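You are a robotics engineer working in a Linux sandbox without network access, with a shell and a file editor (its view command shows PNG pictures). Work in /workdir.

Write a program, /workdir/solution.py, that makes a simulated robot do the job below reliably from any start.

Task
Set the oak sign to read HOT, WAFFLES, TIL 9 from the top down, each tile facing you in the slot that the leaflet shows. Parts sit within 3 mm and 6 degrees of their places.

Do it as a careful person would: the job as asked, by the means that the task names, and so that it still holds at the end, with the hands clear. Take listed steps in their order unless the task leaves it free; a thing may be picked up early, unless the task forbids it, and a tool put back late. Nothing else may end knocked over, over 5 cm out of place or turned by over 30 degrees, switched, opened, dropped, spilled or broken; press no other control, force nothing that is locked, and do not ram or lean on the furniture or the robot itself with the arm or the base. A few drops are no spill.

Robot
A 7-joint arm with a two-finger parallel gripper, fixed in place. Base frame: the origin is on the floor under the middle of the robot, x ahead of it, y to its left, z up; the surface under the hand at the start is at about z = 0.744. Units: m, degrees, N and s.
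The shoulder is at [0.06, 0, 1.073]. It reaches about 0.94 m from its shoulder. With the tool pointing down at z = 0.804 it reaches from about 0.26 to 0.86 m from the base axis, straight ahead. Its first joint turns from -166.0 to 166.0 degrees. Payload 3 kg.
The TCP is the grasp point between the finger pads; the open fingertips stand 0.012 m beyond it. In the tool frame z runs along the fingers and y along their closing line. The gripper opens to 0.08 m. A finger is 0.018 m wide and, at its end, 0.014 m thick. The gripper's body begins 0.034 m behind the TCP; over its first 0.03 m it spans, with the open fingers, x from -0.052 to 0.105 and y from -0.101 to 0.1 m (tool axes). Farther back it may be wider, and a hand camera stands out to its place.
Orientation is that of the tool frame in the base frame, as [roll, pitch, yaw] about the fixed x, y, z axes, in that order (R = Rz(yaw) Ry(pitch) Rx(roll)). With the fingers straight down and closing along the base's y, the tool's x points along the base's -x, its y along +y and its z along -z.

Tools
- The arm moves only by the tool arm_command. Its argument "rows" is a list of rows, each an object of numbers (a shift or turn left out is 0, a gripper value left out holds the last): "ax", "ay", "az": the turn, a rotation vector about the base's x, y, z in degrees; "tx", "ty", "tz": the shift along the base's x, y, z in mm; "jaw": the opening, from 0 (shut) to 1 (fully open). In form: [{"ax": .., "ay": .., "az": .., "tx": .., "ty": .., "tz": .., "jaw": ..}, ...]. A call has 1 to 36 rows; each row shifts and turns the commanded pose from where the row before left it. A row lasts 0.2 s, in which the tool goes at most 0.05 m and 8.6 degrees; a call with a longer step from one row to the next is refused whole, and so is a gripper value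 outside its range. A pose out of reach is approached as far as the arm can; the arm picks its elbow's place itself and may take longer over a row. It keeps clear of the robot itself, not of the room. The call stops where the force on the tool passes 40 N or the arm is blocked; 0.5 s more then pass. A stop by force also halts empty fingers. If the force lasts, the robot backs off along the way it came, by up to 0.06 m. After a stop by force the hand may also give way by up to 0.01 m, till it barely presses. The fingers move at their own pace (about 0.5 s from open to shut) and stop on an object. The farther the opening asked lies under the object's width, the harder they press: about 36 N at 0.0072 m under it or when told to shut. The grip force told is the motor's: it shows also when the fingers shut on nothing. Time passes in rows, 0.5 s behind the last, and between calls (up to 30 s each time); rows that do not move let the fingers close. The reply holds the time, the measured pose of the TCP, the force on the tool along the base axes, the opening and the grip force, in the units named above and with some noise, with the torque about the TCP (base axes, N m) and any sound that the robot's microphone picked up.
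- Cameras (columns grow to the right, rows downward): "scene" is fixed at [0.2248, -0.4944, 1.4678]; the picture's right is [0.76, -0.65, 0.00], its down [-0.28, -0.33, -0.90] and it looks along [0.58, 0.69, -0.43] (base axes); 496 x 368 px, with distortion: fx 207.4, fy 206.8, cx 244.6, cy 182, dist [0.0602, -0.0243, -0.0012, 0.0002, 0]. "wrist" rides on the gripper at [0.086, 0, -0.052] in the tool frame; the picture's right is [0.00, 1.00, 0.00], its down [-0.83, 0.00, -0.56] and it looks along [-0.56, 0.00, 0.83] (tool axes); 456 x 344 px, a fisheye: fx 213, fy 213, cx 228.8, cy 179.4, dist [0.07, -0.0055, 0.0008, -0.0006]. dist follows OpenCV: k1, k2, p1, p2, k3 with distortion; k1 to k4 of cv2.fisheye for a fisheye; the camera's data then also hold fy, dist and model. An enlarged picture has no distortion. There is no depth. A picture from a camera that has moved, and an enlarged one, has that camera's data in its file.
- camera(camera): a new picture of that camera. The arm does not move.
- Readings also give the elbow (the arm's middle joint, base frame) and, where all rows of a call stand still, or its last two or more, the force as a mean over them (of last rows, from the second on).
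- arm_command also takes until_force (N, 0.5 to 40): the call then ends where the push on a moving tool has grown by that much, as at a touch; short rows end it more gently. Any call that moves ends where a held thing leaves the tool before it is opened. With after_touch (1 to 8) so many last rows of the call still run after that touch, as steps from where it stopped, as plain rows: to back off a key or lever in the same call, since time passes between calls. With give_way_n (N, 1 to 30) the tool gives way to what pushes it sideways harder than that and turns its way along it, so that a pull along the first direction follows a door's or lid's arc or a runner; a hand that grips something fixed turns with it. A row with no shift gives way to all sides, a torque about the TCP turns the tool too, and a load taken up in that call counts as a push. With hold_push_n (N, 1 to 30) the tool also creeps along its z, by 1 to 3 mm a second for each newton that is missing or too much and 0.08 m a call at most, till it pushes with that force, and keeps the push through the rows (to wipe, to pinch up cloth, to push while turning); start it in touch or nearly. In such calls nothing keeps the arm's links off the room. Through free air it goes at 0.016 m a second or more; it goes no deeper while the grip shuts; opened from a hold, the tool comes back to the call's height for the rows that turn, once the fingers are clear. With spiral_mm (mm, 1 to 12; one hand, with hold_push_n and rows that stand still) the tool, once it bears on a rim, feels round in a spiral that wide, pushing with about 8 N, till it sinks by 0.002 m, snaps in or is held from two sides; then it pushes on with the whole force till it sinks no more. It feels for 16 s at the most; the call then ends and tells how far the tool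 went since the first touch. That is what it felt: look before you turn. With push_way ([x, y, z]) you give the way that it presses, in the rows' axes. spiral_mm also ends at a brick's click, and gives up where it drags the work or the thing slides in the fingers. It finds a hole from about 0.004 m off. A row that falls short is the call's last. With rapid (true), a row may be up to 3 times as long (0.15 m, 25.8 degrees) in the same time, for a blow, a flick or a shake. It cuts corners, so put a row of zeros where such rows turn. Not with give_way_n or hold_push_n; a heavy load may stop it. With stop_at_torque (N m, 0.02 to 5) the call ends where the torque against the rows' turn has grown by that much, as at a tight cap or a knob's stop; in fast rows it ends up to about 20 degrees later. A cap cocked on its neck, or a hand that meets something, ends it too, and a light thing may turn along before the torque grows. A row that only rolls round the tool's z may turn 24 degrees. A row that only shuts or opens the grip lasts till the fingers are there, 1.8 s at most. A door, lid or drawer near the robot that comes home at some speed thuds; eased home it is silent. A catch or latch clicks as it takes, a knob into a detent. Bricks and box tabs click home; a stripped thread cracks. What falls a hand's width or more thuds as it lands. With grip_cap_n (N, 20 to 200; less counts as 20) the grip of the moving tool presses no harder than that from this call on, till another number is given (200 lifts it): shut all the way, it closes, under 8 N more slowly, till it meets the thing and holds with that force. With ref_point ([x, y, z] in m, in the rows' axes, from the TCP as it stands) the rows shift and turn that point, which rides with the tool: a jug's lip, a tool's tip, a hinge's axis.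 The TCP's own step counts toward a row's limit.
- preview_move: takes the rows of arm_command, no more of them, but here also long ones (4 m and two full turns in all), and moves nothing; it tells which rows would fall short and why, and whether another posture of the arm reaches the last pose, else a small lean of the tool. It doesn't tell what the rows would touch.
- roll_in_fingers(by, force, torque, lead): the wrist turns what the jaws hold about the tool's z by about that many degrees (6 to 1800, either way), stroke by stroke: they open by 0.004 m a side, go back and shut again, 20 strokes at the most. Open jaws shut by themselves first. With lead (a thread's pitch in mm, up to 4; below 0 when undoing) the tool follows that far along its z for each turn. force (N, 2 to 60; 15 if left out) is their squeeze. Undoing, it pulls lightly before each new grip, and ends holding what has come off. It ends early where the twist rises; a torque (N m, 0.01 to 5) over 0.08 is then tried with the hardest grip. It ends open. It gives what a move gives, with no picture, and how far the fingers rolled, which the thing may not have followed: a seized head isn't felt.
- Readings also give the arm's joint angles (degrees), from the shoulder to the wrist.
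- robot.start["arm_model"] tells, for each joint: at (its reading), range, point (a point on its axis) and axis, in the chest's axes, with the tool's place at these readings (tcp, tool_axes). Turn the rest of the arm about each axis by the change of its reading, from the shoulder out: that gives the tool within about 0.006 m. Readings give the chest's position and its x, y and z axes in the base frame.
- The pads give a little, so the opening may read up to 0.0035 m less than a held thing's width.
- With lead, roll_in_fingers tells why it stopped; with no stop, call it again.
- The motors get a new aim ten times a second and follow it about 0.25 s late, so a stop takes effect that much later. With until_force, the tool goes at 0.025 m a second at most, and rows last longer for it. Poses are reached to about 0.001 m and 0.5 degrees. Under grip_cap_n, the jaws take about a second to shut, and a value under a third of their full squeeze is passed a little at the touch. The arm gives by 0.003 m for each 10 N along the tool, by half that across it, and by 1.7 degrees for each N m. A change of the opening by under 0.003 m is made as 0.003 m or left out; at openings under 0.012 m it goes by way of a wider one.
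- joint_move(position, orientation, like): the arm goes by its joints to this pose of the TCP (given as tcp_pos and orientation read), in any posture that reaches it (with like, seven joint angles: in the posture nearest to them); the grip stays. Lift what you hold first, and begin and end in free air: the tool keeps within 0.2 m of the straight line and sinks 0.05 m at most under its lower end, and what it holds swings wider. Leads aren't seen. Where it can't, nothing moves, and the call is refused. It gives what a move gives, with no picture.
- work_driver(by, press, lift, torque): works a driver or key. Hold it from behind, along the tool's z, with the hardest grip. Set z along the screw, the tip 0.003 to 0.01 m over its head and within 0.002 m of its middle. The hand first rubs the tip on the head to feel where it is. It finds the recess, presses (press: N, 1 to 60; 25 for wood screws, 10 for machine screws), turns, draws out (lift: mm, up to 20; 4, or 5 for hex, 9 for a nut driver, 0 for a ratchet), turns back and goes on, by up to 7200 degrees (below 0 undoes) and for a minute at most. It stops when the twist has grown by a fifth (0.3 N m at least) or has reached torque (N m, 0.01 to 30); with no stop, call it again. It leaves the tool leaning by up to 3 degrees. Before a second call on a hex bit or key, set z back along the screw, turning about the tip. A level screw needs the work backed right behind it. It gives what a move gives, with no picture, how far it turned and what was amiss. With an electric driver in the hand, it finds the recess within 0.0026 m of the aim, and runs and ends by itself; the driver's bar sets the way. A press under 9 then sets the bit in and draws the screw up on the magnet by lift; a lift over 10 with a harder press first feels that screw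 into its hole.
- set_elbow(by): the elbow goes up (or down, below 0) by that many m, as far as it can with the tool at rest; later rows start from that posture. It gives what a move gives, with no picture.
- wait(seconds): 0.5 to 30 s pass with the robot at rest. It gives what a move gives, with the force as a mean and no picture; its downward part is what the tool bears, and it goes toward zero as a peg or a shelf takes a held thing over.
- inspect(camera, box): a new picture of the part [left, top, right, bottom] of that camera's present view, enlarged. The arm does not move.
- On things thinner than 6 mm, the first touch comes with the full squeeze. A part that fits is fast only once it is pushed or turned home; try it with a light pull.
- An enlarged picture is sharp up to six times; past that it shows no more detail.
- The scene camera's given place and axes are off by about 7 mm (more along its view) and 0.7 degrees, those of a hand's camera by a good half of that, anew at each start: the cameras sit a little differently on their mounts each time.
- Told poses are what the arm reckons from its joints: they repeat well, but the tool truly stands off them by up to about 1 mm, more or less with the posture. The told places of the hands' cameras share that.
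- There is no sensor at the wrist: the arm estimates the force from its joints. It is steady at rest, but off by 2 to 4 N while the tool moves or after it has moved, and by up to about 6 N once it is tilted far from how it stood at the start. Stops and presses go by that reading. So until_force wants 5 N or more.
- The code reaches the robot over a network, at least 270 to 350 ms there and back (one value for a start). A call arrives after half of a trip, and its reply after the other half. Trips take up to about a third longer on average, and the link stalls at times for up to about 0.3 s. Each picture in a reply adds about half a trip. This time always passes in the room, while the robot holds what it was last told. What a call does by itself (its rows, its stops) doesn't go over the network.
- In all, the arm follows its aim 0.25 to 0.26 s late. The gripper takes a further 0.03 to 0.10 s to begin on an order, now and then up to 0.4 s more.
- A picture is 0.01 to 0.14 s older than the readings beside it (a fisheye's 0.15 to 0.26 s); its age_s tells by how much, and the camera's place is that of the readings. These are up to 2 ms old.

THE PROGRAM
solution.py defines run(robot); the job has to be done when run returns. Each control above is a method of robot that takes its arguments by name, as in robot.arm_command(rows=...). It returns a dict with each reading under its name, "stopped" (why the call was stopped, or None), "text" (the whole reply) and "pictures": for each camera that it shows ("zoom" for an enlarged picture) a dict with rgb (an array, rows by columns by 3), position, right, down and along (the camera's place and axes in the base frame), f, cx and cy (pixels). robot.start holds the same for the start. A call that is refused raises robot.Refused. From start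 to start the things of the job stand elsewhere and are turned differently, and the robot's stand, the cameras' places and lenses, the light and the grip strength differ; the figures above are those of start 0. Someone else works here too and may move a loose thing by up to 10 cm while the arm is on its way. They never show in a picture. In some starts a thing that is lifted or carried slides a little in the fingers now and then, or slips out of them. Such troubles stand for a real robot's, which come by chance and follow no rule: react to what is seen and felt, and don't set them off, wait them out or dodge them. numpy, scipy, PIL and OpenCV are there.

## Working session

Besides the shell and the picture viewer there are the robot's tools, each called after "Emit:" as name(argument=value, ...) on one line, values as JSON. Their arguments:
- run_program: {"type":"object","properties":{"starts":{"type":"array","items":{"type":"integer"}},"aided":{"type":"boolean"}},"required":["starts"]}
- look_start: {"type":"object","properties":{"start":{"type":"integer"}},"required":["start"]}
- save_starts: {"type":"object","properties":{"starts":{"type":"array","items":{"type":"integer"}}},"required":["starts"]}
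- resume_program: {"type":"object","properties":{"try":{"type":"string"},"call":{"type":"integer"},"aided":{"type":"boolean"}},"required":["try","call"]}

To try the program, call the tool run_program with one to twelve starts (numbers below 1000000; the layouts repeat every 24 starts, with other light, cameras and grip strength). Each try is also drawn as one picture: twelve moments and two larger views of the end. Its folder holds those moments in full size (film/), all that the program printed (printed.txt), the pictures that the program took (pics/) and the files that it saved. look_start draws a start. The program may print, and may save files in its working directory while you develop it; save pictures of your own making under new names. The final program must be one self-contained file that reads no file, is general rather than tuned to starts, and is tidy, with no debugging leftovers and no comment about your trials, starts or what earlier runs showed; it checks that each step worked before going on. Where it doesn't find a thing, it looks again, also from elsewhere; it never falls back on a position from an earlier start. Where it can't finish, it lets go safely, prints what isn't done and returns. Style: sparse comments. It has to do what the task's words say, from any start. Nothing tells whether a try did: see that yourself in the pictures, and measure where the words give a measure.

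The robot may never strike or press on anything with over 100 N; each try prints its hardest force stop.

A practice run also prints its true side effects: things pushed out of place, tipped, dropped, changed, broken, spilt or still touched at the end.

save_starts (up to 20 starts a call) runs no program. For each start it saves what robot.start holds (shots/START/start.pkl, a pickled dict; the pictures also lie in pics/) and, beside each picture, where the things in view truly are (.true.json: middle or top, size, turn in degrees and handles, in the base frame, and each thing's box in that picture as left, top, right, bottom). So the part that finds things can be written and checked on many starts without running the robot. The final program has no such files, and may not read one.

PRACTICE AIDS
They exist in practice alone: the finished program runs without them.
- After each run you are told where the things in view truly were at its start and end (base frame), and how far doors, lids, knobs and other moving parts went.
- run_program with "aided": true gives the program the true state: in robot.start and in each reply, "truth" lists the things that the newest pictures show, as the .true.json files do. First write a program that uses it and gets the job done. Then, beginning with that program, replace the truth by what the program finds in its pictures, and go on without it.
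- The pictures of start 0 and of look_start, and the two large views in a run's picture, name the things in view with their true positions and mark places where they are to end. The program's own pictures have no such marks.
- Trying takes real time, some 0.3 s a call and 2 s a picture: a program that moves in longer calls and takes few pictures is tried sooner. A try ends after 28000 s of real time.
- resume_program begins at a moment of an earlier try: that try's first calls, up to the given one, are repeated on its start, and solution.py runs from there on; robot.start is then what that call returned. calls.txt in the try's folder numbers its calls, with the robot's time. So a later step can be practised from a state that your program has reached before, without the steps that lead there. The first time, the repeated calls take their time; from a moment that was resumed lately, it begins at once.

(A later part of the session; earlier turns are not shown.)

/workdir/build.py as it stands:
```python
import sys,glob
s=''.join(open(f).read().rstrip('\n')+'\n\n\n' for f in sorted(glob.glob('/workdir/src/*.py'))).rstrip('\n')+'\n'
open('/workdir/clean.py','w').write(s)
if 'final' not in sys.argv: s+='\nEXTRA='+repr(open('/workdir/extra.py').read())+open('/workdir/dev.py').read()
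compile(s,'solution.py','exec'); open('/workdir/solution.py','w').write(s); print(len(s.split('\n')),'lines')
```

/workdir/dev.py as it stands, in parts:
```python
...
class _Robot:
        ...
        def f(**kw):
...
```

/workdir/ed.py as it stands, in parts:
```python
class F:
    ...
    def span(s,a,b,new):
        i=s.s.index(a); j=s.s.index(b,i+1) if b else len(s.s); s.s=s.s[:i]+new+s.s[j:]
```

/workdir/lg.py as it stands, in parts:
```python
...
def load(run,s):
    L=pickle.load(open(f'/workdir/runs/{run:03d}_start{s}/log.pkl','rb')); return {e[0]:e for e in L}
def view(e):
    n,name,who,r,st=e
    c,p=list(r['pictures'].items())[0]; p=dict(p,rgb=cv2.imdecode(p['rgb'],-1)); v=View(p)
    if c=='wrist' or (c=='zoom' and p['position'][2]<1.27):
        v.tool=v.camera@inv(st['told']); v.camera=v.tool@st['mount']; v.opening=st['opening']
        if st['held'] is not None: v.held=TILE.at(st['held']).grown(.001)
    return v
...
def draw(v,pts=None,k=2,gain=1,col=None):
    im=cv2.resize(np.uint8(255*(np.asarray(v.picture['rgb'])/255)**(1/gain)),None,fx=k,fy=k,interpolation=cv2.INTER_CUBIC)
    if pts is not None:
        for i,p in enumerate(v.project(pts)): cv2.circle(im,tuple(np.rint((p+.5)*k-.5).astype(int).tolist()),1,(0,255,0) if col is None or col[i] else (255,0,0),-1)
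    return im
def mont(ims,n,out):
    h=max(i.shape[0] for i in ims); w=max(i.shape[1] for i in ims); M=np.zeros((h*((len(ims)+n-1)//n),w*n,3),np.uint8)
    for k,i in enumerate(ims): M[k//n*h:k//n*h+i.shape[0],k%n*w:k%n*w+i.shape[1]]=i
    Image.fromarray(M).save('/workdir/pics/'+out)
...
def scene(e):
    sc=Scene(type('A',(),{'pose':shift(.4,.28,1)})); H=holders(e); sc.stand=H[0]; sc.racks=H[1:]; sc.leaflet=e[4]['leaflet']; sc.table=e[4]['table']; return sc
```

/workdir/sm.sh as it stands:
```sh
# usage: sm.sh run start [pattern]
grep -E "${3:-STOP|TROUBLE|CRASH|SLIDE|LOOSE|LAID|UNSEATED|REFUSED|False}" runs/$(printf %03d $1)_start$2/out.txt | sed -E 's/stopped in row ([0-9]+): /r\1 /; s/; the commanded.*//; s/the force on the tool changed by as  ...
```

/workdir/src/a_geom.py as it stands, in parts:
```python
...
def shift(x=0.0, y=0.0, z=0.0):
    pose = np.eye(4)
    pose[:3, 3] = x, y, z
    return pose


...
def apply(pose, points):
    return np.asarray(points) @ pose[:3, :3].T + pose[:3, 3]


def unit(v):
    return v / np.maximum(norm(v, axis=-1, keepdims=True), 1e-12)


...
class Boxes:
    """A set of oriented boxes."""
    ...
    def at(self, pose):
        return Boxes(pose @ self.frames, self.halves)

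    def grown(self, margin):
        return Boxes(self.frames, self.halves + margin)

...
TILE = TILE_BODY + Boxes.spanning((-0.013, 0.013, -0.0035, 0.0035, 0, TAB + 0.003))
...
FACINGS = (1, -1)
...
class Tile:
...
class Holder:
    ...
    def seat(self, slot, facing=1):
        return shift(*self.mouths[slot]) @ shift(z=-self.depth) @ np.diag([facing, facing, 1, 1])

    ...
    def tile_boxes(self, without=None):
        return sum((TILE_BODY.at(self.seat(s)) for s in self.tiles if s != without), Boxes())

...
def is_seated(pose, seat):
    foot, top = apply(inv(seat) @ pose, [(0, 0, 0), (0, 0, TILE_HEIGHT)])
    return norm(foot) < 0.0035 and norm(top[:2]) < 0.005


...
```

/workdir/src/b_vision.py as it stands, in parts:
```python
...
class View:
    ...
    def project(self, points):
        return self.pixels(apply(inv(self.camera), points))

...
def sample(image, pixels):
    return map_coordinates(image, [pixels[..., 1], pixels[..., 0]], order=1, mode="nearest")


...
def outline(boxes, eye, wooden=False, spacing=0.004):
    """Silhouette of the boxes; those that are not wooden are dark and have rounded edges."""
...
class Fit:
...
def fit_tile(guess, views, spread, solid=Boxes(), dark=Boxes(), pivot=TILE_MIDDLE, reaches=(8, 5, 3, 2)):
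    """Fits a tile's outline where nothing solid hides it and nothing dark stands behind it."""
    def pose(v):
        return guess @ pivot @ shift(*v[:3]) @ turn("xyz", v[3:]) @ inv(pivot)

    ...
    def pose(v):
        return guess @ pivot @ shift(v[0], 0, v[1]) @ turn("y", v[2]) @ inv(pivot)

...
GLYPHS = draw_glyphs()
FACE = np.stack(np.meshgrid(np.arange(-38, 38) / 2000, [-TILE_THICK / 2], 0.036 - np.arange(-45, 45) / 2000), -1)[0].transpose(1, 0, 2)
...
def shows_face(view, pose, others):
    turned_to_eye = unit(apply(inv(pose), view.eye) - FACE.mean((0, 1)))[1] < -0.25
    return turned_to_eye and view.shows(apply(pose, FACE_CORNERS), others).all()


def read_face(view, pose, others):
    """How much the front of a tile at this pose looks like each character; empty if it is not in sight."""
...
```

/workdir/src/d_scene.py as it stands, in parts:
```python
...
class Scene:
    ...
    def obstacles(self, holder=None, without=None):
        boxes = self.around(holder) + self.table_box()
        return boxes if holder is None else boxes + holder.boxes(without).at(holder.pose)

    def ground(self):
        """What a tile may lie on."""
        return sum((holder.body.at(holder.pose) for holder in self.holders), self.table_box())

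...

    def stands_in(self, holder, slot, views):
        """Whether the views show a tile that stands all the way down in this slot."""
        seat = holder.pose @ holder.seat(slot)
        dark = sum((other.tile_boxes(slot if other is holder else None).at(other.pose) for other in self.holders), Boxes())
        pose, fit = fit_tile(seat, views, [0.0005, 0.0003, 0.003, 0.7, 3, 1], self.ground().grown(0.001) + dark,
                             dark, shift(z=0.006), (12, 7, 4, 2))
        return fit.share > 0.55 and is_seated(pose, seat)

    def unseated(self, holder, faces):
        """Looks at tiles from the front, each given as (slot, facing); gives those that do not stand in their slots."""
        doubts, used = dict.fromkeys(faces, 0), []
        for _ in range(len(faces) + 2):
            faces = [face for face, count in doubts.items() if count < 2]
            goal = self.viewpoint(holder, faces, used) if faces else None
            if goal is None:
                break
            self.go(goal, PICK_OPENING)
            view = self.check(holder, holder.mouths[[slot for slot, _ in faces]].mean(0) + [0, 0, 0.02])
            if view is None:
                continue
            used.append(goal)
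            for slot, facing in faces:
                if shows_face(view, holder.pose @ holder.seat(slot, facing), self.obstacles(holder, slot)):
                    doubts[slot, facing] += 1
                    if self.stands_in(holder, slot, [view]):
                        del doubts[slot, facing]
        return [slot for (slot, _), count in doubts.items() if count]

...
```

```bash
cd /workdir && cat lg.py; ls -la runs/018_start0/log.pkl; df -h . | tail -1; sh sm.sh 18 0 'stands_in|UNSEATED|pick|TROUBLE' 120 | head -90
```

```text
from clean import *
import clean,pickle,glob,time
from PIL import Image
np.set_printoptions(precision=2,suppress=True,linewidth=200)
def load(run,s):
    L=pickle.load(open(f'/workdir/runs/{run:03d}_start{s}/log.pkl','rb')); return {e[0]:e for e in L}
def view(e):
    n,name,who,r,st=e
    c,p=list(r['pictures'].items())[0]; p=dict(p,rgb=cv2.imdecode(p['rgb'],-1)); v=View(p)
    if c=='wrist' or (c=='zoom' and p['position'][2]<1.27):
        v.tool=v.camera@inv(st['told']); v.camera=v.tool@st['mount']; v.opening=st['opening']
        if st['held'] is not None: v.held=TILE.at(st['held']).grown(.001)
    return v
def holders(e):
    out=[]
    for name,pose,tiles in e[4]['holders']:
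        h=new_stand() if name=='stand' else new_rack(); h.pose=h.home=pose; h.tiles={k:Tile(*t) for k,t in tiles.items()}; out.append(h)
    return out
def draw(v,pts=None,k=2,gain=1,col=None):
    im=cv2.resize(np.uint8(255*(np.asarray(v.picture['rgb'])/255)**(1/gain)),None,fx=k,fy=k,interpolation=cv2.INTER_CUBIC)
    if pts is not None:
        for i,p in enumerate(v.project(pts)): cv2.circle(im,tuple(np.rint((p+.5)*k-.5).astype(int).tolist()),1,(0,255,0) if col is None or col[i] else (255,0,0),-1)
    return im
def mont(ims,n,out):
    h=max(i.shape[0] for i in ims); w=max(i.shape[1] for i in ims); M=np.zeros((h*((len(ims)+n-1)//n),w*n,3),np.uint8)
    for k,i in enumerate(ims): M[k//n*h:k//n*h+i.shape[0],k%n*w:k%n*w+i.shape[1]]=i
    Image.fromarray(M).save('/workdir/pics/'+out)
def overlay(e,hi,k=1.6):
    v=view(e); h=holders(e)[hi]; pose,f=fit_holder(h,h.pose,[v],height_doubt=.0002); E=holder_edges(h,pose,v,Boxes())
    px,nm,ok=find_edges(v,inv(v.camera)@pose,E,2); ok&=abs(dot(px-v.project(apply(pose,E[:,:3])),nm))<1.2
    return draw(v,apply(pose,E[:,:3]),k,1.3,ok)
def scene(e):
    sc=Scene(type('A',(),{'pose':shift(.4,.28,1)})); H=holders(e); sc.stand=H[0]; sc.racks=H[1:]; sc.leaflet=e[4]['leaflet']; sc.table=e[4]['table']; return sc
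-rw-r--r-- 1 agent agent 255319372 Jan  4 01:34 runs/018_start0/log.pkl
/dev/vda        252G  6.4G   75G   8% /
[39] mv move<take<pick 1 t=112.0 err [ 0.3 -0.2 0.8] [-0.1 -0. 0.1] F [0.5, -1.1, 1.1] w 0.0221 J [-10 42 -13 95 12 44 4
[40] mv move<take<pick 7 t=114.3 err [ 0.3 -0.3 -0.4] [-0.1 0.1 0.2] F [0.2, -0.9, 0.7] w 0.0221 J [-10 45 -12 94 12 42 
[41] mv grip<take<pick 1 t=115.5 err [ 0.1 -0.1 0. ] [-0.1 0.1 -0.4] F [0.5, -1.0, 0.7] w 0.0065 J [-10 45 -12 94 13 42 
[42] mv move<rise<pick 4 t=117.3 err [-0.3 0.1 0.2] [-0.1 0. -0.3] F [-0.3, -0.4, -1.3] w 0.0071 J [-10 42 -13 95 12 44 
[42] pick H rack 4 side 1 tilt 0 tip [ 0. -20.] 0.2s
[52] stands_in [-0.2 -0. -0.1] [-0.1 0. -0.2] 1.00 n=116
[55] mv move<take<pick 1 t=144.0 err [0.2 1.1 1.1] [-0. -0.1 0.2] F [-0.1, -1.1, -0.3] w 0.0221 J [ 15 41 14 97 -13 44 -
[56] mv move<take<pick 7 t=146.2 err [ 0.4 -0.7 0. ] [ 0.1 -0. 0.2] F [-0.2, -1.8, -0.2] w 0.0221 J [ 15 44 14 97 -14 41
[57] mv grip<take<pick 1 t=147.4 err [ 0.2 -0.4 0.1] [ 0.1 -0. 0.1] F [-0.3, -1.9, 0.1] w 0.0065 J [ 15 44 14 97 -14 41 
[58] mv move<rise<pick 4 t=149.1 err [-0.3 0. -0.5] [0.1 0.1 0.1] F [-0.2, -1.0, -1.7] w 0.0071 J [ 14 41 14 98 -13 43 -
[58] pick T rack 4 side -1 tilt 0 tip [ 0. -20.] 0.2s
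[67] stands_in [-0. 0.1 -0.2] [-0.1 0.2 0.4] 1.00 n=130
[70] mv move<take<pick 2 t=172.9 err [0.1 0.3 0.6] [-0.1 0.1 -0.2] F [0.2, -0.7, 0.2] w 0.0221 J [ 13 28 13 119 -11 34 -
[71] mv move<take<pick 7 t=175.2 err [ 0.1 -0.2 -0.7] [-0.1 0.1 -0.2] F [0.1, -0.9, 0.8] w 0.0221 J [ 14 32 12 118 -12 3
[72] mv grip<take<pick 1 t=176.4 err [ 0.1 -0.1 -0.2] [-0.1 0.1 -0.1] F [0.3, -0.8, 0.6] w 0.0071 J [ 14 32 12 118 -12 3
[73] mv move<rise<pick 4 t=178.1 err [-0.2 0.4 0.2] [-0. 0.1 -0.1] F [1.0, -1.1, -2.0] w 0.0071 J [ 13 28 13 119 -11 34 
[73] pick O rack 0 side -1 tilt 0 tip [ 0. -20.] 0.2s
[82] stands_in [0.1 0. 0.1] [0.1 0.2 0.6] 1.00 n=94
[85] mv move<take<pick 2 t=201.9 err [-0.4 0.1 0.3] [ 0. -0.1 0.1] F [0.9, -0.7, -0.6] w 0.0221 J [-12 59 -15 63 15 60 4
[86] mv move<take<pick 7 t=204.2 err [ 0.2 -0.1 0.6] [-0.1 -0.1 0.1] F [0.4, -1.6, -0.5] w 0.0221 J [-12 62 -15 62 15 58
[87] mv grip<take<pick 1 t=205.4 err [ 0.1 -0.1 0.5] [-0.1 -0.1 0.1] F [0.3, -1.7, -0.4] w 0.0061 J [-12 62 -15 62 15 58
[88] mv move<rise<pick 4 t=207.0 err [-0.4 -0.1 0. ] [ 0.1 -0. 0. ] F [0.1, -1.3, -1.5] w 0.0061 J [-12 59 -15 63 15 60 
[88] pick L rack 6 side 1 tilt 0 tip [ 0. -11.] 0.1s
[98] stands_in [-0.1 -0. -5.6] [-0.1 -1. -0.6] 0.97 n=116
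[100] stands_in [-0.3 -0. -3.9] [-0.1 -0.6 -0.9] 0.97 n=119
[100] insert stand 11 1 -> True UNSEATED 0.5s
[107] stands_in [-0.2 -0.1 0.1] [-0.1 -0. 0.6] 0.99 n=397
[113] mv move<take<pick 2 t=256.8 err [ 0.1 0.4 -0.1] [-0.2 0.1 -0.3] F [0.9, -1.6, 0.4] w 0.0218 J [-19 46 -7 85 6 49 5
[114] mv move<take<pick 6 t=258.9 err [ 0.3 0.4 -0.4] [-0.2 0.1 -0.3] F [0.8, -1.1, 0.3] w 0.0218 J [-19 49 -6 85 6 47 5
[115] mv grip<take<pick 1 t=260.1 err [ 0.1 0.3 -0.1] [-0.2 0.1 -0.2] F [0.8, -1.1, 0.2] w 0.0061 J [-19 49 -6 85 6 47 5
[116] mv move<rise<pick 4 t=262.0 err [-0.4 0.2 0. ] [-0.1 0.1 -0.2] F [0.6, -0.4, -0.2] w 0.0061 J [-19 46 -7 86 6 49 5
[116] pick F rack 3 side 1 tilt 0 tip [ 0. -11.] 0.2s
[126] stands_in [-0.2 -0. -5.9] [-0. -0.4 -0.3] 0.94 n=113
[128] stands_in [-0.2 -0. -4. ] [-0. -0.2 -0.4] 0.96 n=118
[128] insert stand 9 1 -> True UNSEATED 0.6s
[135] stands_in [ 0. -0.2 0.2] [-0.2 0. 0.8] 0.85 n=350
[140] mv move<take<pick 1 t=310.4 err [ 0.7 -0.6 0.1] [-0. 0. -0.4] F [0.6, 0.0, -1.1] w 0.0224 J [-17 42 -15 95 20 52 3
[141] mv move<take<pick 7 t=312.6 err [ 0.3 -0.2 0.1] [-0. -0. 0.1] F [1.0, -1.1, -0.2] w 0.0224 J [-17 45 -14 94 21 49 
[142] mv grip<take<pick 1 t=313.9 err [ 0.1 -0.1 0.2] [-0. -0. 0.1] F [0.6, -1.1, -0.1] w 0.0071 J [-17 45 -14 94 21 49 
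[143] mv move<rise<pick 4 t=315.5 err [-0.6 0.4 -0.6] [-0. -0. 0.1] F [0.6, -2.7, -1.1] w 0.0071 J [-17 41 -15 95 20 52 
[143] pick A rack 0 side 1 tilt 8 tip [ 0. -20.] 0.1s
[153] stands_in [-0.3 -0.1 -5.8] [ 0. -0.9 -0.6] 0.95 n=119
[155] stands_in [-0.5 -0.1 -3.9] [-0. -0.3 -0.6] 0.96 n=119
[155] insert stand 8 1 -> True UNSEATED 0.6s
[162] stands_in [-0.1 0.1 -5.8] [ 2.5 0.6 -1.1] 0.63 n=202
[174] stands_in [ 0.4 -0.4 -6.5] [ 2.5 -4.7 2.6] 0.04 n=13
[174] stands_in [-0.4 0. 0.3] [ 0. -0.2 0.6] 0.78 n=323
[182] mv move<take<pick 1 t=397.4 err [-0. 0.3 -0.4] [ 0.2 -0.1 -0.1] F [0.3, 0.9, -0.7] w 0.0221 J [-19 32 -5 111 5 37 
[183] mv move<take<pick 6 t=399.5 err [ 0.1 0.3 -0.2] [ 0.2 -0.2 -0.2] F [1.6, -0.6, -1.3] w 0.0221 J [-19 36 -4 110 5 3
[184] mv grip<take<pick 1 t=400.8 err [-0.1 0.2 -0. ] [ 0.1 -0. -0.1] F [1.5, -0.5, -1.8] w 0.0071 J [-19 36 -5 110 5 34
[185] mv move<rise<pick 4 t=402.4 err [-0.3 -0.1 -0.2] [ 0.1 -0. -0.1] F [0.2, -0.2, -1.7] w 0.0071 J [-19 32 -5 111 5 3
[185] pick E rack 1 side 1 tilt 0 tip [ 6. -20.] 0.1s
[197] stands_in [ 0.1 0. -5.2] [ 0.2 -1.4 -0.7] 0.97 n=97
[199] stands_in [-0.2 0. -3.9] [-0.2 -0.8 -1. ] 0.98 n=120
[199] insert stand 12 1 -> True UNSEATED 0.6s
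[206] stands_in [-0.7 0.3 0.3] [-0.1 0.1 -0.2] 0.99 n=316
[213] mv move<take<pick 1 t=461.4 err [ 0.2 -0.1 0.6] [-0. -0.2 -0.1] F [-0.1, 0.3, -1.3] w 0.0218 J [ 21 45 12 88 -11 4
[214] mv move<take<pick 7 t=463.6 err [ 0. 0.1 -0.1] [-0. -0.2 -0.1] F [-0.2, -2.0, -0.9] w 0.0218 J [ 22 49 11 88 -12 4
[215] mv grip<take<pick 1 t=464.9 err [ 0. -0. -0.] [-0. -0.1 -0.1] F [-0.3, -2.0, -1.2] w 0.0071 J [ 22 49 11 88 -12 45
[216] mv move<rise<pick 4 t=466.5 err [ 0.1 -0.4 -0.2] [-0. -0.1 -0.1] F [0.2, -0.9, -1.3] w 0.0071 J [ 21 46 12 88 -11 
[216] pick W rack 5 side -1 tilt 0 tip [ 0. -20.] 0.2s
[225] stands_in [-0.6 0.1 -6.2] [0.5 1.9 1.6] 0.94 n=84
[227] stands_in [-0.1 0.1 -4.5] [-0.2 0.5 0.4] 1.00 n=122
[227] insert stand 7 1 -> True UNSEATED 0.6s
[234] stands_in [ 0. 0.1 -5.8] [-0.4 0. -0.5] 0.87 n=266
[246] stands_in [-0.4 -0.3 -1.2] [0.1 7. 0.9] 0.06 n=22
[246] stands_in [ 0.4 0.1 -5.5] [ 2. -0.8 -2.5] 0.65 n=188
[252] stands_in [-0. -0.2 -0.2] [-0. 0.6 0.1] 0.11 n=27
[298] mv move<take<pick 1 t=670.0 err [0.1 0. 1.1] [-0.2 -0.2 -0.2] F [0.2, -2.2, -1.1] w 0.0218 J [-33 28 13 118 -11 35
[299] mv move<take<pick 7 t=672.2 err [ 0.1 -0.4 -0.1] [-0.2 -0.2 -0.2] F [0.7, -2.0, -0.4] w 0.0218 J [-32 32 12 117 -1
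[300] mv grip<take<pick 1 t=673.5 err [0.4 0.1 0.1] [ 0.2 0.1 -0.1] F [0.0, -2.4, 0.1] w 0.0061 J [-32 32 12 117 -12 32 
[301] mv move<rise<pick 4 t=675.1 err [ 0.1 -0.2 -0. ] [ 0.1 0.2 -0.1] F [-0.6, -2.0, -1.9] w 0.0061 J [-33 28 13 118 -1
[301] pick F rack 2 side 1 tilt 0 tip [ 0. -11.] 0.2s
[312] stands_in [ 0.2 0. -5.6] [ 0.2 -0.1 0.2] 0.96 n=85
[314] stands_in [ 0.3 0.1 -4.1] [-0.1 -0.2 -0.4] 0.93 n=114
[314] insert stand 10 1 -> True UNSEATED 0.7s
[321] stands_in [ 0.7 -0. -6.7] [ 2.8 0.5 -0.5] 0.76 n=234
[333] stands_in [0.8 0.7 3.3] [-0.2 0.3 -0.3] 0.73 n=221
[338] mv move<take<pick 2 t=754.6 err [0.4 0.2 0.3] [ 0.1 -0. -0. ] F [-0.3, -2.5, -1.1] w 0.0218 J [ 19 36 16 108 -5 32
[339] mv move<take<pick 7 t=756.8 err [ 0.3 0.2 -0.2] [ 0. 0.1 -0. ] F [0.4, -1.4, 0.2] w 0.0218 J [ 20 39 14 107 -4 29 
[340] mv grip<take<pick 1 t=758.1 err [ 0.2 0.1 -0.2] [ 0.1 0.1 -0. ] F [0.6, -1.1, 0.3] w 0.0071 J [ 20 39 14 107 -4 29
[341] mv move<rise<pick 4 t=759.7 err [ 0.3 -0.3 -0.1] [ 0.1 0. -0.1] F [1.4, -1.0, -1.5] w 0.0071 J [ 20 36 14 108 -4 3
[341] pick S rack 2 side -1 tilt 8 tip [ 0. -20.] 0.1s
[350] stands_in [ 0.1 0.1 -4.7] [-0.2 0.5 0.8] 0.98 n=119
[352] stands_in [-0.2 0.1 -4.7] [-0.2 0.3 0.7] 0.97 n=118
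[352] insert stand 13 1 -> True UNSEATED 0.6s
[359] stands_in [-0.2 0.3 -5. ] [ 0.4 -0.5 -0.8] 0.82 n=260
[372] stands_in [ 1. -1.2 2. ] [ -0.4 -11.2 -0.5] 0.25 n=92
[384] stands_in [ 0.3 -0.2 -3.4] [ 0.2 -5.5 0.2] 0.09 n=32
[384] stands_in [-0. -0.3 -5.2] [ 0.8 -0.3 -2. ] 0.84 n=278
```

```bash
cd /workdir && cat > t.py <<'E'
from lg import *
L=load(18,0); ims=[]
for n,slot in ((98,11),(100,11),(153,8),(155,8),(225,7),(227,7)):
    e=L[n]; v=view(e); sc=scene(e); h=sc.stand; seat=h.pose@h.seat(slot)
    eye=apply(inv(seat),v.eye); rim=outline(TILE,eye,spacing=.002)
    im=draw(v,apply(seat,rim[:,:3]),2,1.5); c=(v.project(apply(seat,[0,0,.04]))*2).astype(int); c=np.clip(c,200,np.array(im.shape[1::-1])-200)
    ims.append(im[c[1]-200:c[1]+200,c[0]-200:c[0]+200])
mont(ims,3,'o1.png')
E
python t.py
```

```text
(no output)
```

View /workdir/pics/o1.png

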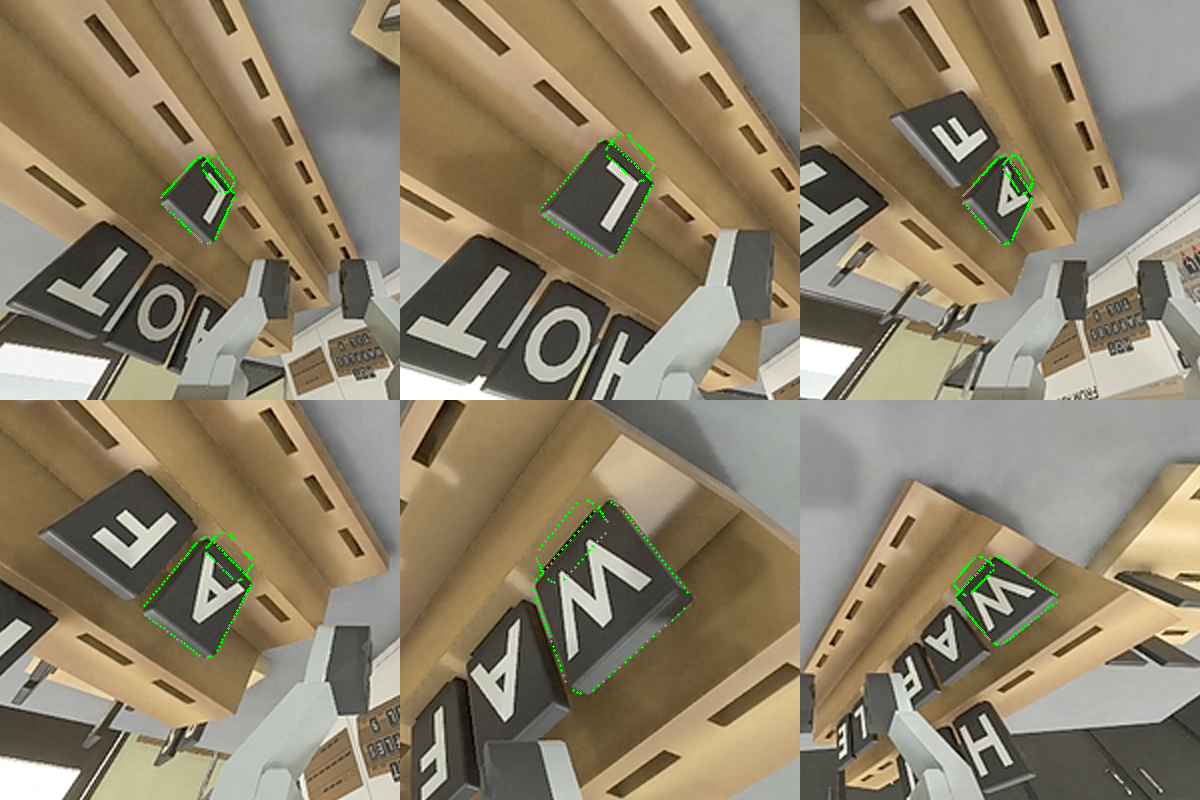

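```bash
cd /workdir && cat > t.py <<'E'
from lg import *
import sys
out=[]
for s in map(int,sys.argv[2:]):
    L=load(18,s); cnt=0
    for n,e in L.items():
        if e[1]=='inspect' and 'unseated' in e[2] and 'check' in e[2]:
            cnt+=1
            if cnt>45: break
            v=view(e); sc=scene(L.get(n+1,e)); h=sc.stand
            tr=[t for t in e[3]['truth'] if t['name'].endswith('tile')] if isinstance(e[3]['truth'],list) else None
            if tr is None: print(e[3]['truth']); sys.exit()
            for slot in range(21):
                seat=h.pose@h.seat(slot); mid=apply(seat,[0,0,.0295])
                near=[t for t in tr if norm(np.array(t['middle'])-mid)<.02]
                if not near or not shows_face(v,seat,sc.obstacles(h,slot)): continue
                d=apply(inv(seat),near[0]['middle'])-[0,0,.0295]
                face = sample(v.light - np.maximum(v.yellow, 0), v.project(apply(seat, FACE)))
                nm=near[0]['name'].split()[1]; nm={'nine':'9','six':'6'}.get(nm,nm.upper())
                m=cv2.matchTemplate(np.float32(face), GLYPHS[nm], cv2.TM_CCOEFF_NORMED); i,j=np.unravel_index(m.argmax(),m.shape)
                ray=apply(inv(seat),v.eye)-FACE.mean((0,1))
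                out.append((s,n,slot,nm,d*1000,m.max(),(j-6)/2,(7-i)/2,-unit(ray)[1],norm(ray)))
    del L
pickle.dump(out,open(sys.argv[1],'wb'))
E
python - <<'E'
from lg import *
L=load(18,16); print(str(L[52][3].get('truth'))[:900])
E
```

```text
[{'name': 'oak sign stand', 'centre': [0.547, 0.548, 0.796], 'size': [0.336, 0.15, 0.104], 'yaw': 0.0, 'tilt': 0, 'foot_top_z': [0.744, 0.848]}, {'name': 'letter a tile', 'centre': [0.679, 0.252, 0.779], 'size': [0.038, 0.007, 0.059], 'yaw': 104.0, 'tilt': 0, 'foot_top_z': [0.75, 0.809]}, {'name': 'letter e tile', 'centre': [0.665, 0.307, 0.779], 'size': [0.038, 0.007, 0.059], 'yaw': 104.0, 'tilt': 0, 'foot_top_z': [0.75, 0.809]}, {'name': 'letter f tile', 'centre': [0.652, 0.361, 0.779], 'size': [0.038, 0.007, 0.059], 'yaw': 104.0, 'tilt': 0, 'foot_top_z': [0.75, 0.809]}, {'name': 'letter f tile', 'centre': [0.747, 0.269, 0.779], 'size': [0.038, 0.007, 0.059], 'yaw': 104.0, 'tilt': 0, 'foot_top_z': [0.75, 0.809]}, {'name': 'letter h tile', 'centre': [0.733, 0.324, 0.779], 'size': [0.038, 0.007, 0.059], 'yaw': 104.0, 'tilt': 0, 'foot_top_z': [0.75, 0.809]}, {'name': 'letter i tile', 'cen
```

```bash
cd /workdir && sed -i "s/\['middle'\]/['centre']/g" t.py && (OMP_NUM_THREADS=1 python t.py g1.pkl 0 2 3 4 12 16 & OMP_NUM_THREADS=1 python t.py g2.pkl 18 23 30 46 1 13; wait) && cat > t2.py <<'E'
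from lg import *
o=pickle.load(open('g1.pkl','rb'))+pickle.load(open('g2.pkl','rb'))
print(len(o))
good=[r for r in o if norm(r[4])<2.6]; bad=[r for r in o if norm(r[4])>=2.6]
for l in sorted({r[3] for r in good}):
    a=np.array([r[5:] for r in good if r[3]==l]); print(l,len(a),'match',np.percentile(a[:,0],[0,2,50]),'x',np.percentile(a[:,1],[0,2,50,98,100]),'z',np.percentile(a[:,2],[0,2,50,98,100]))
for s in sorted({r[0] for r in good}):
    a=np.array([r[5:] for r in good if r[0]==s]); print(s,len(a),'match',np.percentile(a[:,0],[0,2,50]),'x',np.percentile(a[:,1],[0,2,50,98,100]),'z',np.percentile(a[:,2],[0,2,50,98,100]))
print(len(bad))
for r in bad[:30]: print(r[:5],np.array(r[5:]))
E
python t2.py
```

```text
3589
9 202 match [0.71 0.81 0.96] x [-1.  -0.5  1.   2.5  2.5] z [-2.5 -2.5 -1.   0.   0.5]
A 317 match [0.62 0.84 0.95] x [-2.  -1.   0.   0.5  1. ] z [-0.5  0.   0.5  1.5  1.5]
E 288 match [0.83 0.87 0.96] x [-1.5 -1.5 -0.5  0.   0.5] z [-1.5 -1.   0.   0.5  0.5]
F 605 match [0.8  0.9  0.96] x [-1.5 -0.5  0.   1.   1. ] z [-1.  -0.5  0.   0.5  1. ]
H 230 match [0.88 0.92 0.96] x [-1.  -1.   0.   0.5  0.5] z [-1.  -0.5  0.   0.5  0.5]
I 231 match [0.83 0.83 0.97] x [-1.5 -1.   0.   0.5  0.5] z [-2.5 -2.5 -1.   0.   0.5]
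L 570 match [0.81 0.85 0.97] x [-2.  -1.5 -0.5  0.5  1. ] z [-2.5 -2.  -0.5  0.5  1. ]
O 200 match [0.89 0.9  0.97] x [-1.   -0.5   0.25  1.    1.  ] z [-1.5 -1.   0.   0.   0.5]
S 237 match [0.82 0.85 0.96] x [0.  0.  0.5 1.5 2. ] z [-1.5 -1.   0.   0.5  0.5]
T 474 match [0.71 0.72 0.97] x [-2.  -1.5  0.   0.5  1. ] z [-3.5 -2.5 -0.5  0.   0.5]
W 235 match [0.53 0.67 0.94] x [-1.5 -1.   0.   0.5  1.5] z [-0.5 -0.5  0.5  1.   1.5]
0 347 match [0.87 0.89 0.97] x [-1.5  -1.    0.    1.04  1.5 ] z [-2.  -1.5  0.   0.5  1. ]
1 314 match [0.77 0.9  0.96] x [-2.   -1.5   0.    0.87  1.  ] z [-2.  -1.5 -0.5  1.   1.5]
2 291 match [0.66 0.92 0.97] x [-1.  -1.   0.   1.   1.5] z [-1.5 -1.   0.   0.5  1.5]
3 359 match [0.84 0.9  0.96] x [-1.  -1.   0.   2.5  2.5] z [-2.5 -2.   0.   1.   1.5]
4 383 match [0.62 0.72 0.96] x [-2. -1.  0.  1.  1.] z [-2.  -2.   0.   1.   1.5]
12 298 match [0.87 0.91 0.96] x [-1.  -1.   0.   1.5  1.5] z [-2.  -1.5 -0.5  0.5  0.5]
13 304 match [0.62 0.86 0.96] x [-1.5  -1.47 -0.5   1.    1.5 ] z [-2.  -1.5  0.   1.   1. ]
16 10 match [0.95 0.95 0.97] x [-1.   -0.91  0.    0.91  1.  ] z [-1.   -1.    0.    0.41  0.5 ]
18 375 match [0.53 0.85 0.96] x [-1.5 -1.   0.   2.5  2.5] z [-2.5 -2.  -0.5  0.5  1. ]
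23 282 match [0.66 0.82 0.97] x [-2.  -1.5  0.   1.   1. ] z [-2.5  -2.19  0.    0.5   1.  ]
30 257 match [0.85 0.89 0.95] x [-1.5 -1.5  0.   1.   1. ] z [-2.5 -2.   0.   1.   1.5]
46 369 match [0.71 0.83 0.94] x [-2.  -1.   0.   2.   2.5] z [-3.5 -2.5 -0.5  0.5  0.5]
0
```

```bash
cd /workdir && python - <<'E'
from ed import F
with F('d') as f:
    f.span('    def stands_in(', '    def unseated(', '''    def stands_in(self, holder, slot, views):
        """Whether the views show a tile's outline in this slot, and no letter higher up than that of a seated tile."""
        seats = [holder.pose @ holder.seat(slot, facing) for facing in FACINGS]
        dark = sum((other.tile_boxes(slot if other is holder else None).at(other.pose) for other in self.holders), Boxes())
        pose, fit = fit_tile(seats[0], views, [0.0005, 0.0003, 0.0003, 0.7, 1.5, 1], self.ground().grown(0.001) + dark,
                             dark, shift(z=0.006), (4, 3, 2))
        down, *raised = (max(max(read_face(view, seat @ shift(z=height), self.obstacles(holder, slot)).values(), default=0)
                             for view, seat in product(views, seats)) for height in (-0.001, 0.0065, 0.0135))
        return fit.share > 0.55 and is_seated(pose, seats[0]) and max(raised) < max(down, 0.75)

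''')
E
cat ed.py; python build.py; cat > t.py <<'E'
from lg import *
import sys
out=[]
rec=[]
_f=clean.fit_tile
def ft(*a,**k):
    r=_f(*a,**k); rec.append(r); return r
clean.fit_tile=ft
for s in map(int,sys.argv[2:]):
    L=load(18,s); cnt=0
    for n,e in L.items():
        if e[1]=='inspect' and 'unseated' in e[2] and 'check' in e[2]:
            cnt+=1
            if cnt>30: break
            v=view(e); sc=scene(L.get(n+1,e)); h=sc.stand
            tr=[t for t in e[3]['truth'] if t['name'].endswith('tile')]
            occ=[k for k in range(21) if any(norm(np.array(t['centre'])-apply(h.pose@h.seat(k),[0,0,.0295]))<.02 for t in tr)]
            h.tiles={k:Tile() for k in occ}
            for slot in range(21):
                seat=h.pose@h.seat(slot)
                if not shows_face(v,seat,sc.obstacles(h,slot)): continue
                r=sc.stands_in(h,slot,[v]); sh=rec[-1][1].share; r2=None
                if slot in occ:
                    p=h.pose; h.pose=shift(z=-.005)@p; r2=sc.stands_in(h,slot,[v]); h.pose=p
                out.append((s,n,slot,slot in occ,r,sh,r2))
    del L
pickle.dump(out,open(sys.argv[1],'wb'))
E
(OMP_NUM_THREADS=1 python t.py g1.pkl 0 2 3 4 12 16 & OMP_NUM_THREADS=1 python t.py g2.pkl 18 23 30 46 1 13; wait) && cat > t2.py <<'E'
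from lg import *
o=pickle.load(open('g1.pkl','rb'))+pickle.load(open('g2.pkl','rb'))
a=[r for r in o if r[3]]; b=[r for r in o if not r[3]]
print(len(a),np.mean([r[4] for r in a]),np.percentile([r[5] for r in a],[0,1,5,50]),'raised accepted',np.mean([bool(r[6]) for r in a]))
print(len(b),np.mean([r[4] for r in b]),np.percentile([r[5] for r in b],[50,95,99,100]))
print([r[:3]+(round(r[5],2),) for r in a if not r[4]]); print([r[:3]+(round(r[5],2),) for r in b if r[4]])
E
python t2.py
```

```text
class F:
    def __init__(s,n): import glob; s.n=glob.glob(f'/workdir/src/{n}*')[0] if '.' not in n else n
    def __enter__(s): s.s=open(s.n).read(); return s
    def __exit__(s,t,*a):
        if t is None: open(s.n,'w').write(s.s)
    def sub(s,a,b):
        assert a in s.s,a
        s.s=s.s.replace(a,b)
    def span(s,a,b,new):
        i=s.s.index(a); j=s.s.index(b,i+1) if b else len(s.s); s.s=s.s[:i]+new+s.s[j:]
1915 lines
1757 0.9533295389869095 [0.05 0.25 0.56 0.91] raised accepted 0.035856573705179286
1561 0.0006406149903907751 [0.04 0.27 0.39 0.56]
[(0, 552, 13, np.float64(0.37)), (0, 621, 13, np.float64(0.49)), (0, 621, 16, np.float64(0.53)), (0, 623, 11, np.float64(0.51)), (0, 623, 12, np.float64(0.05)), (2, 353, 8, np.float64(0.39)), (2, 355, 8, np.float64(0.26)), (2, 355, 9, np.float64(0.05)), (3, 359, 16, np.float64(0.27)), (4, 237, 9, np.float64(0.18)), (4, 324, 15, np.float64(0.52)), (4, 326, 10, np.float64(0.53)), (4, 360, 8, np.float64(0.13)), (4, 360, 9, np.float64(0.54)), (4, 360, 16, np.float64(0.3)), (4, 374, 8, np.float64(0.24)), (4, 374, 9, np.float64(0.54)), (4, 374, 16, np.float64(0.3)), (4, 387, 8, np.float64(0.22)), (4, 387, 9, np.float64(0.54)), (4, 387, 16, np.float64(0.28)), (4, 400, 8, np.float64(0.22)), (4, 400, 16, np.float64(0.28)), (4, 413, 8, np.float64(0.28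)), (4, 413, 16, np.float64(0.31)), (12, 479, 9, np.float64(0.55)), (16, 149, 3, np.float64(0.34)), (18, 188, 4, np.float64(0.46)), (18, 296, 9, np.float64(0.06)), (18, 298, 8, np.float64(0.54)), (18, 322, 8, np.float64(0.3)), (18, 372, 9, np.float64(0.39)), (18, 437, 13, np.float64(0.26)), (18, 537, 13, np.float64(0.39)), (18, 539, 13, np.float64(0.49)), (18, 550, 4, np.float64(0.52)), (18, 550, 13, np.float64(0.39)), (18, 552, 13, np.float64(0.47)), (18, 563, 4, np.float64(0.52)), (18, 563, 13, np.float64(0.38)), (30, 469, 12, np.float64(0.55)), (30, 499, 9, np.float64(0.24)), (30, 499, 10, np.float64(0.55)), (30, 501, 7, np.float64(0.36)), (30, 501, 8, np.float64(0.3)), (30, 1246, 10, np.float64(0.42)), (30, 1246, 12, np.float64(0.45)), (30, 1260, 7, np.float64(0.2)), (30, 1260, 9, np.float64(0.52)), (46, 256, 3, np.float64(0.42)), (46, 349, 4, np.float64(0.51)), (46, 387, 11, np.float64(0.52)), (46, 406, 9, np.float64(0.53)), (46, 475, 16, np.float64(0.52)), (46, 477, 13, np.float64(0.23)), (46, 479, 10, np.float64(0.52)), (46, 479, 11, np.float64(0.34)), (46, 502, 16, np.float64(0.53)), (46, 504, 12, np.float64(0.18)), (46, 504, 13, np.float64(0.27)), (46, 506, 10, np.float64(0.45)), (46, 506, 11, np.float64(0.33)), (46, 519, 12, np.float64(0.25)), (46, 519, 13, np.float64(0.3)), (46, 521, 10, np.float64(0.5)), (46, 521, 11, np.float64(0.29)), (46, 536, 13, np.float64(0.33)), (46, 538, 10, np.float64(0.54)), (46, 538, 11, np.float64(0.34)), (46, 549, 16, np.float64(0.54)), (46, 551, 12, np.float64(0.49)), (46, 551, 13, np.float64(0.21)), (46, 553, 10, np.float64(0.44)), (46, 553, 11, np.float64(0.31)), (1, 455, 8, np.float64(0.38)), (1, 473, 8, np.float64(0.49)), (13, 232, 8, np.float64(0.18)), (13, 232, 9, np.float64(0.15)), (13, 232, 10, np.float64(0.17)), (13, 322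, 12, np.float64(0.2)), (13, 324, 9, np.float64(0.5)), (13, 339, 8, np.float64(0.34))]
[(46, 406, 16, np.float64(0.56))]
```

```bash
cd /workdir && sh sm.sh 18 16 'STOP|TROUBLE|CRASH|SLIDE|LOOSE|LAID|REFUSED|\] pick' 250 | head -50; sh sm.sh 18 16 '^\[(24[4-9]|25.)\]' 250 | head -20
```

```text
[36] slide SLIDE stand grip [-125. 50. 100.] goal (538.1,588.6,743.9,18.8) got (537.0,610.1,743.5,25.7) 1.1s
[46] slide SLIDE stand grip [-3.1 50. 99.6] goal (549.0,550.1,743.5,-1.3) got (546.9,548.6,743.4,-0.6) 1.1s
[56] slide SLIDE rack grip [ 0. 70. 57.] goal (272.2,718.6,743.9,102.6) got (271.0,721.3,743.4,104.9) 0.8s
[62] pick T rack 4 side -1 tilt 8 tip [ 0. -20.] 0.2s
[83] slide SLIDE rack grip [ 0. 0. 57.] goal (689.2,308.6,743.9,103.7) got (688.8,309.1,743.4,103.6) 0.8s
[89] pick H rack 4 side 1 tilt 0 tip [ 0. -20.] 0.2s
[107] pick O rack 0 side -1 tilt 0 tip [ 0. -20.] 0.2s
[123] pick W rack 5 side -1 tilt 8 tip [ 0. -20.] 0.2s
[138] pick L rack 7 side 1 tilt 0 tip [ 0. -11.] 0.2s
[155] pick S rack 2 side -1 tilt 8 tip [ 0. -20.] 0.1s
[160] mv insert<put_away<step 7 t=351.9 err [ 0.9 0.7 19. ] [-0. -0. 0.2] F [-1.2, -0.2, 1.8] w 0.0056 J [ 48 63 -12 53 9 57 39] STOP r4 touch
[166] mv insert<put_away<step 7 t=360.7 err [ 0.1 -0.4 19.5] [ 0.1 -0.1 -0.3] F [-0.9, -0.1, 2.6] w 0.0056 J [ 48 63 -12 54 8 57 40] STOP r4 touch
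[171] mv insert<put_away<step 2 t=367.9 err [-0.7 -0.1 6.2] [0.6 2. 0.4] F [-3.4, 0.2, 0.3] w 0.0056 J [ 54 58 -17 64 3 46 45] STOP r2 touch
[177] mv insert<put_away<step 7 t=376.5 err [ 0.3 0.7 20.3] [ 0.4 -0.2 0. ] F [-2.4, 0.1, 1.9] w 0.0056 J [ 54 57 -18 66 2 45 46] STOP r4 touch
[183] mv insert<put_away<step 7 t=385.2 err [ 0.3 -0. 20.4] [-0.2 0.3 0.1] F [-0.5, 0.2, 2.0] w 0.0055 J [ 54 58 -17 64 1 46 46] STOP r4 touch
[188] mv insert<put_away<step 3 t=392.7 err [ 0. -0.2 4.6] [ 0.4 -0.1 0. ] F [-1.9, -0.7, 2.4] w 0.0055 J [ 54 58 -17 65 1 45 46] STOP r3 touch
[192] mv lay_down<put_away<step 8 t=407.8 err [-0.8 0.1 5.8] [ 0.1 0.1 -0. ] F [1.2, -1.2, 0.0] w 0.0057 J [ -3 32 34 129 36 24 -170] STOP r8 touch
[194] lay_down LAID [500.8 335.2 781.7] 2.8s
[201] find_tile LOOSE [492.6 331.5 747.4] normal [-0. 0. 10.] up [-1.4 -9.9 0. ] 0.99 1.2s
[201] loose_grasp LOOSE at [ 0. 12.8 29.5] closing [ 0. -0. -10.] polar [ 37.5 0.5 0.8 -225.6 19.3 18.9] open 71 0.8s
[210] lay_down LAID [492.5 306.7 748.8] 0.7s
[216] find_tile LOOSE [491.3 309. 747.4] normal [-0. 0. 10.] up [ 3.3 -9.4 0. ] 0.95 1.2s
[216] loose_grasp LOOSE at [ 0. 13. 35.] closing [10. 0. -0.] polar [ 35. 0.5 0.8 -285.6 37.6 -10.5] open 50 1.0s
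[229] find_tile LOOSE [490.2 237.3 747.4] normal [-0. -0. 10.] up [ 3.4 -9.4 -0. ] 0.91 1.1s
[229] loose_grasp LOOSE at [ 0. 13. 35.] closing [10. 0. -0.] polar [ 28.2 0.5 0.8 -278.1 38.6 -5.5] open 50 0.8s
[240] mv insert<put_away<step 5 t=529.2 err [0.3 0.5 6.8] [ 0.2 -0.2 0.1] F [0.5, -1.1, 1.2] w 0.037 J [ 33 60 9 63 64 40 -103] STOP r5 touch
[246] mv insert<put_away<step 5 t=538.6 err [ 0.1 -0.8 7.1] [0.3 0.3 0.2] F [0.2, -1.7, 1.4] w 0.037 J [ 31 61 11 63 65 40 -105] STOP r5 touch
[247] TROUBLE in insert there is no clear way for the arm
[247] TROUBLE in lay_down there is no clear way for the arm
[247] TROUBLE in lay_down there is no clear way for the arm
[247] TROUBLE in lay_down there is no clear way for the arm
[247] TROUBLE in lay_down there is no clear way for the arm
[247] TROUBLE in lay_down there is no clear way for the arm
[247] TROUBLE in lay_down there is no clear way for the arm
[247] TROUBLE in lay_down there is no clear way for the arm
[247] TROUBLE in lay_down there is no clear way for the arm
[247] TROUBLE in lay_down there is no clear way for the arm
[247] TROUBLE in lay_down there is no clear way for the arm
[247] TROUBLE in lay_down there is no clear way for the arm
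[247] TROUBLE in lay_down there is no clear way for the arm
[247] TROUBLE in lay_down there is no clear way for the arm
[247] TROUBLE in lay_down there is no clear way for the arm
[247] TROUBLE in lay_down there is no clear way for the arm
[248] mv leave<run<run 33 t=562.4 err [ 0.4 0.2 138. ] [-0.4 -0. -0.4] F [1.7, -0.8, 2.1] w 0.037 J [ 31 61 12 63 64 39 -104] STOP r7 touch
[244] check_grip [0.5 1.5 0.3] [ 2. -0.6 -1. ] 0.77 n=101
[245] mv insert<put_away<step 3 t=536.6 err [-0.1 -0.5 0.5] [0.1 0.2 0.1] F [0.6, -0.9, 1.1] w 0.037 J [ 32 60 11 64 65 40 -105] 
[246] mv insert<put_away<step 5 t=538.6 err [ 0.1 -0.8 7.1] [0.3 0.3 0.2] F [0.2, -1.7, 1.4] w 0.037 J [ 31 61 11 63 65 40 -105] STOP r5 touch
[247] mv move<rise<insert 4 t=540.3 err [0.1 1.1 0.2] [-0.5 -0.1 -0.5] F [1.7, -2.1, -1.7] w 0.037 J [ 32 58 11 65 64 40 -103] 
[247] TROUBLE in insert there is no clear way for the arm
[247] TROUBLE in lay_down there is no clear way for the arm
[247] TROUBLE in lay_down there is no clear way for the arm
[247] TROUBLE in lay_down there is no clear way for the arm
[247] TROUBLE in lay_down there is no clear way for the arm
[247] TROUBLE in lay_down there is no clear way for the arm
[247] TROUBLE in lay_down there is no clear way for the arm
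[247] TROUBLE in lay_down there is no clear way for the arm
[247] TROUBLE in lay_down there is no clear way for the arm
[247] TROUBLE in lay_down there is no clear way for the arm
[247] TROUBLE in lay_down there is no clear way for the arm
[247] TROUBLE in lay_down there is no clear way for the arm
[247] TROUBLE in lay_down there is no clear way for the arm
[247] TROUBLE in lay_down there is no clear way for the arm
[247] TROUBLE in lay_down there is no clear way for the arm
[247] TROUBLE in lay_down there is no clear way for the arm
```

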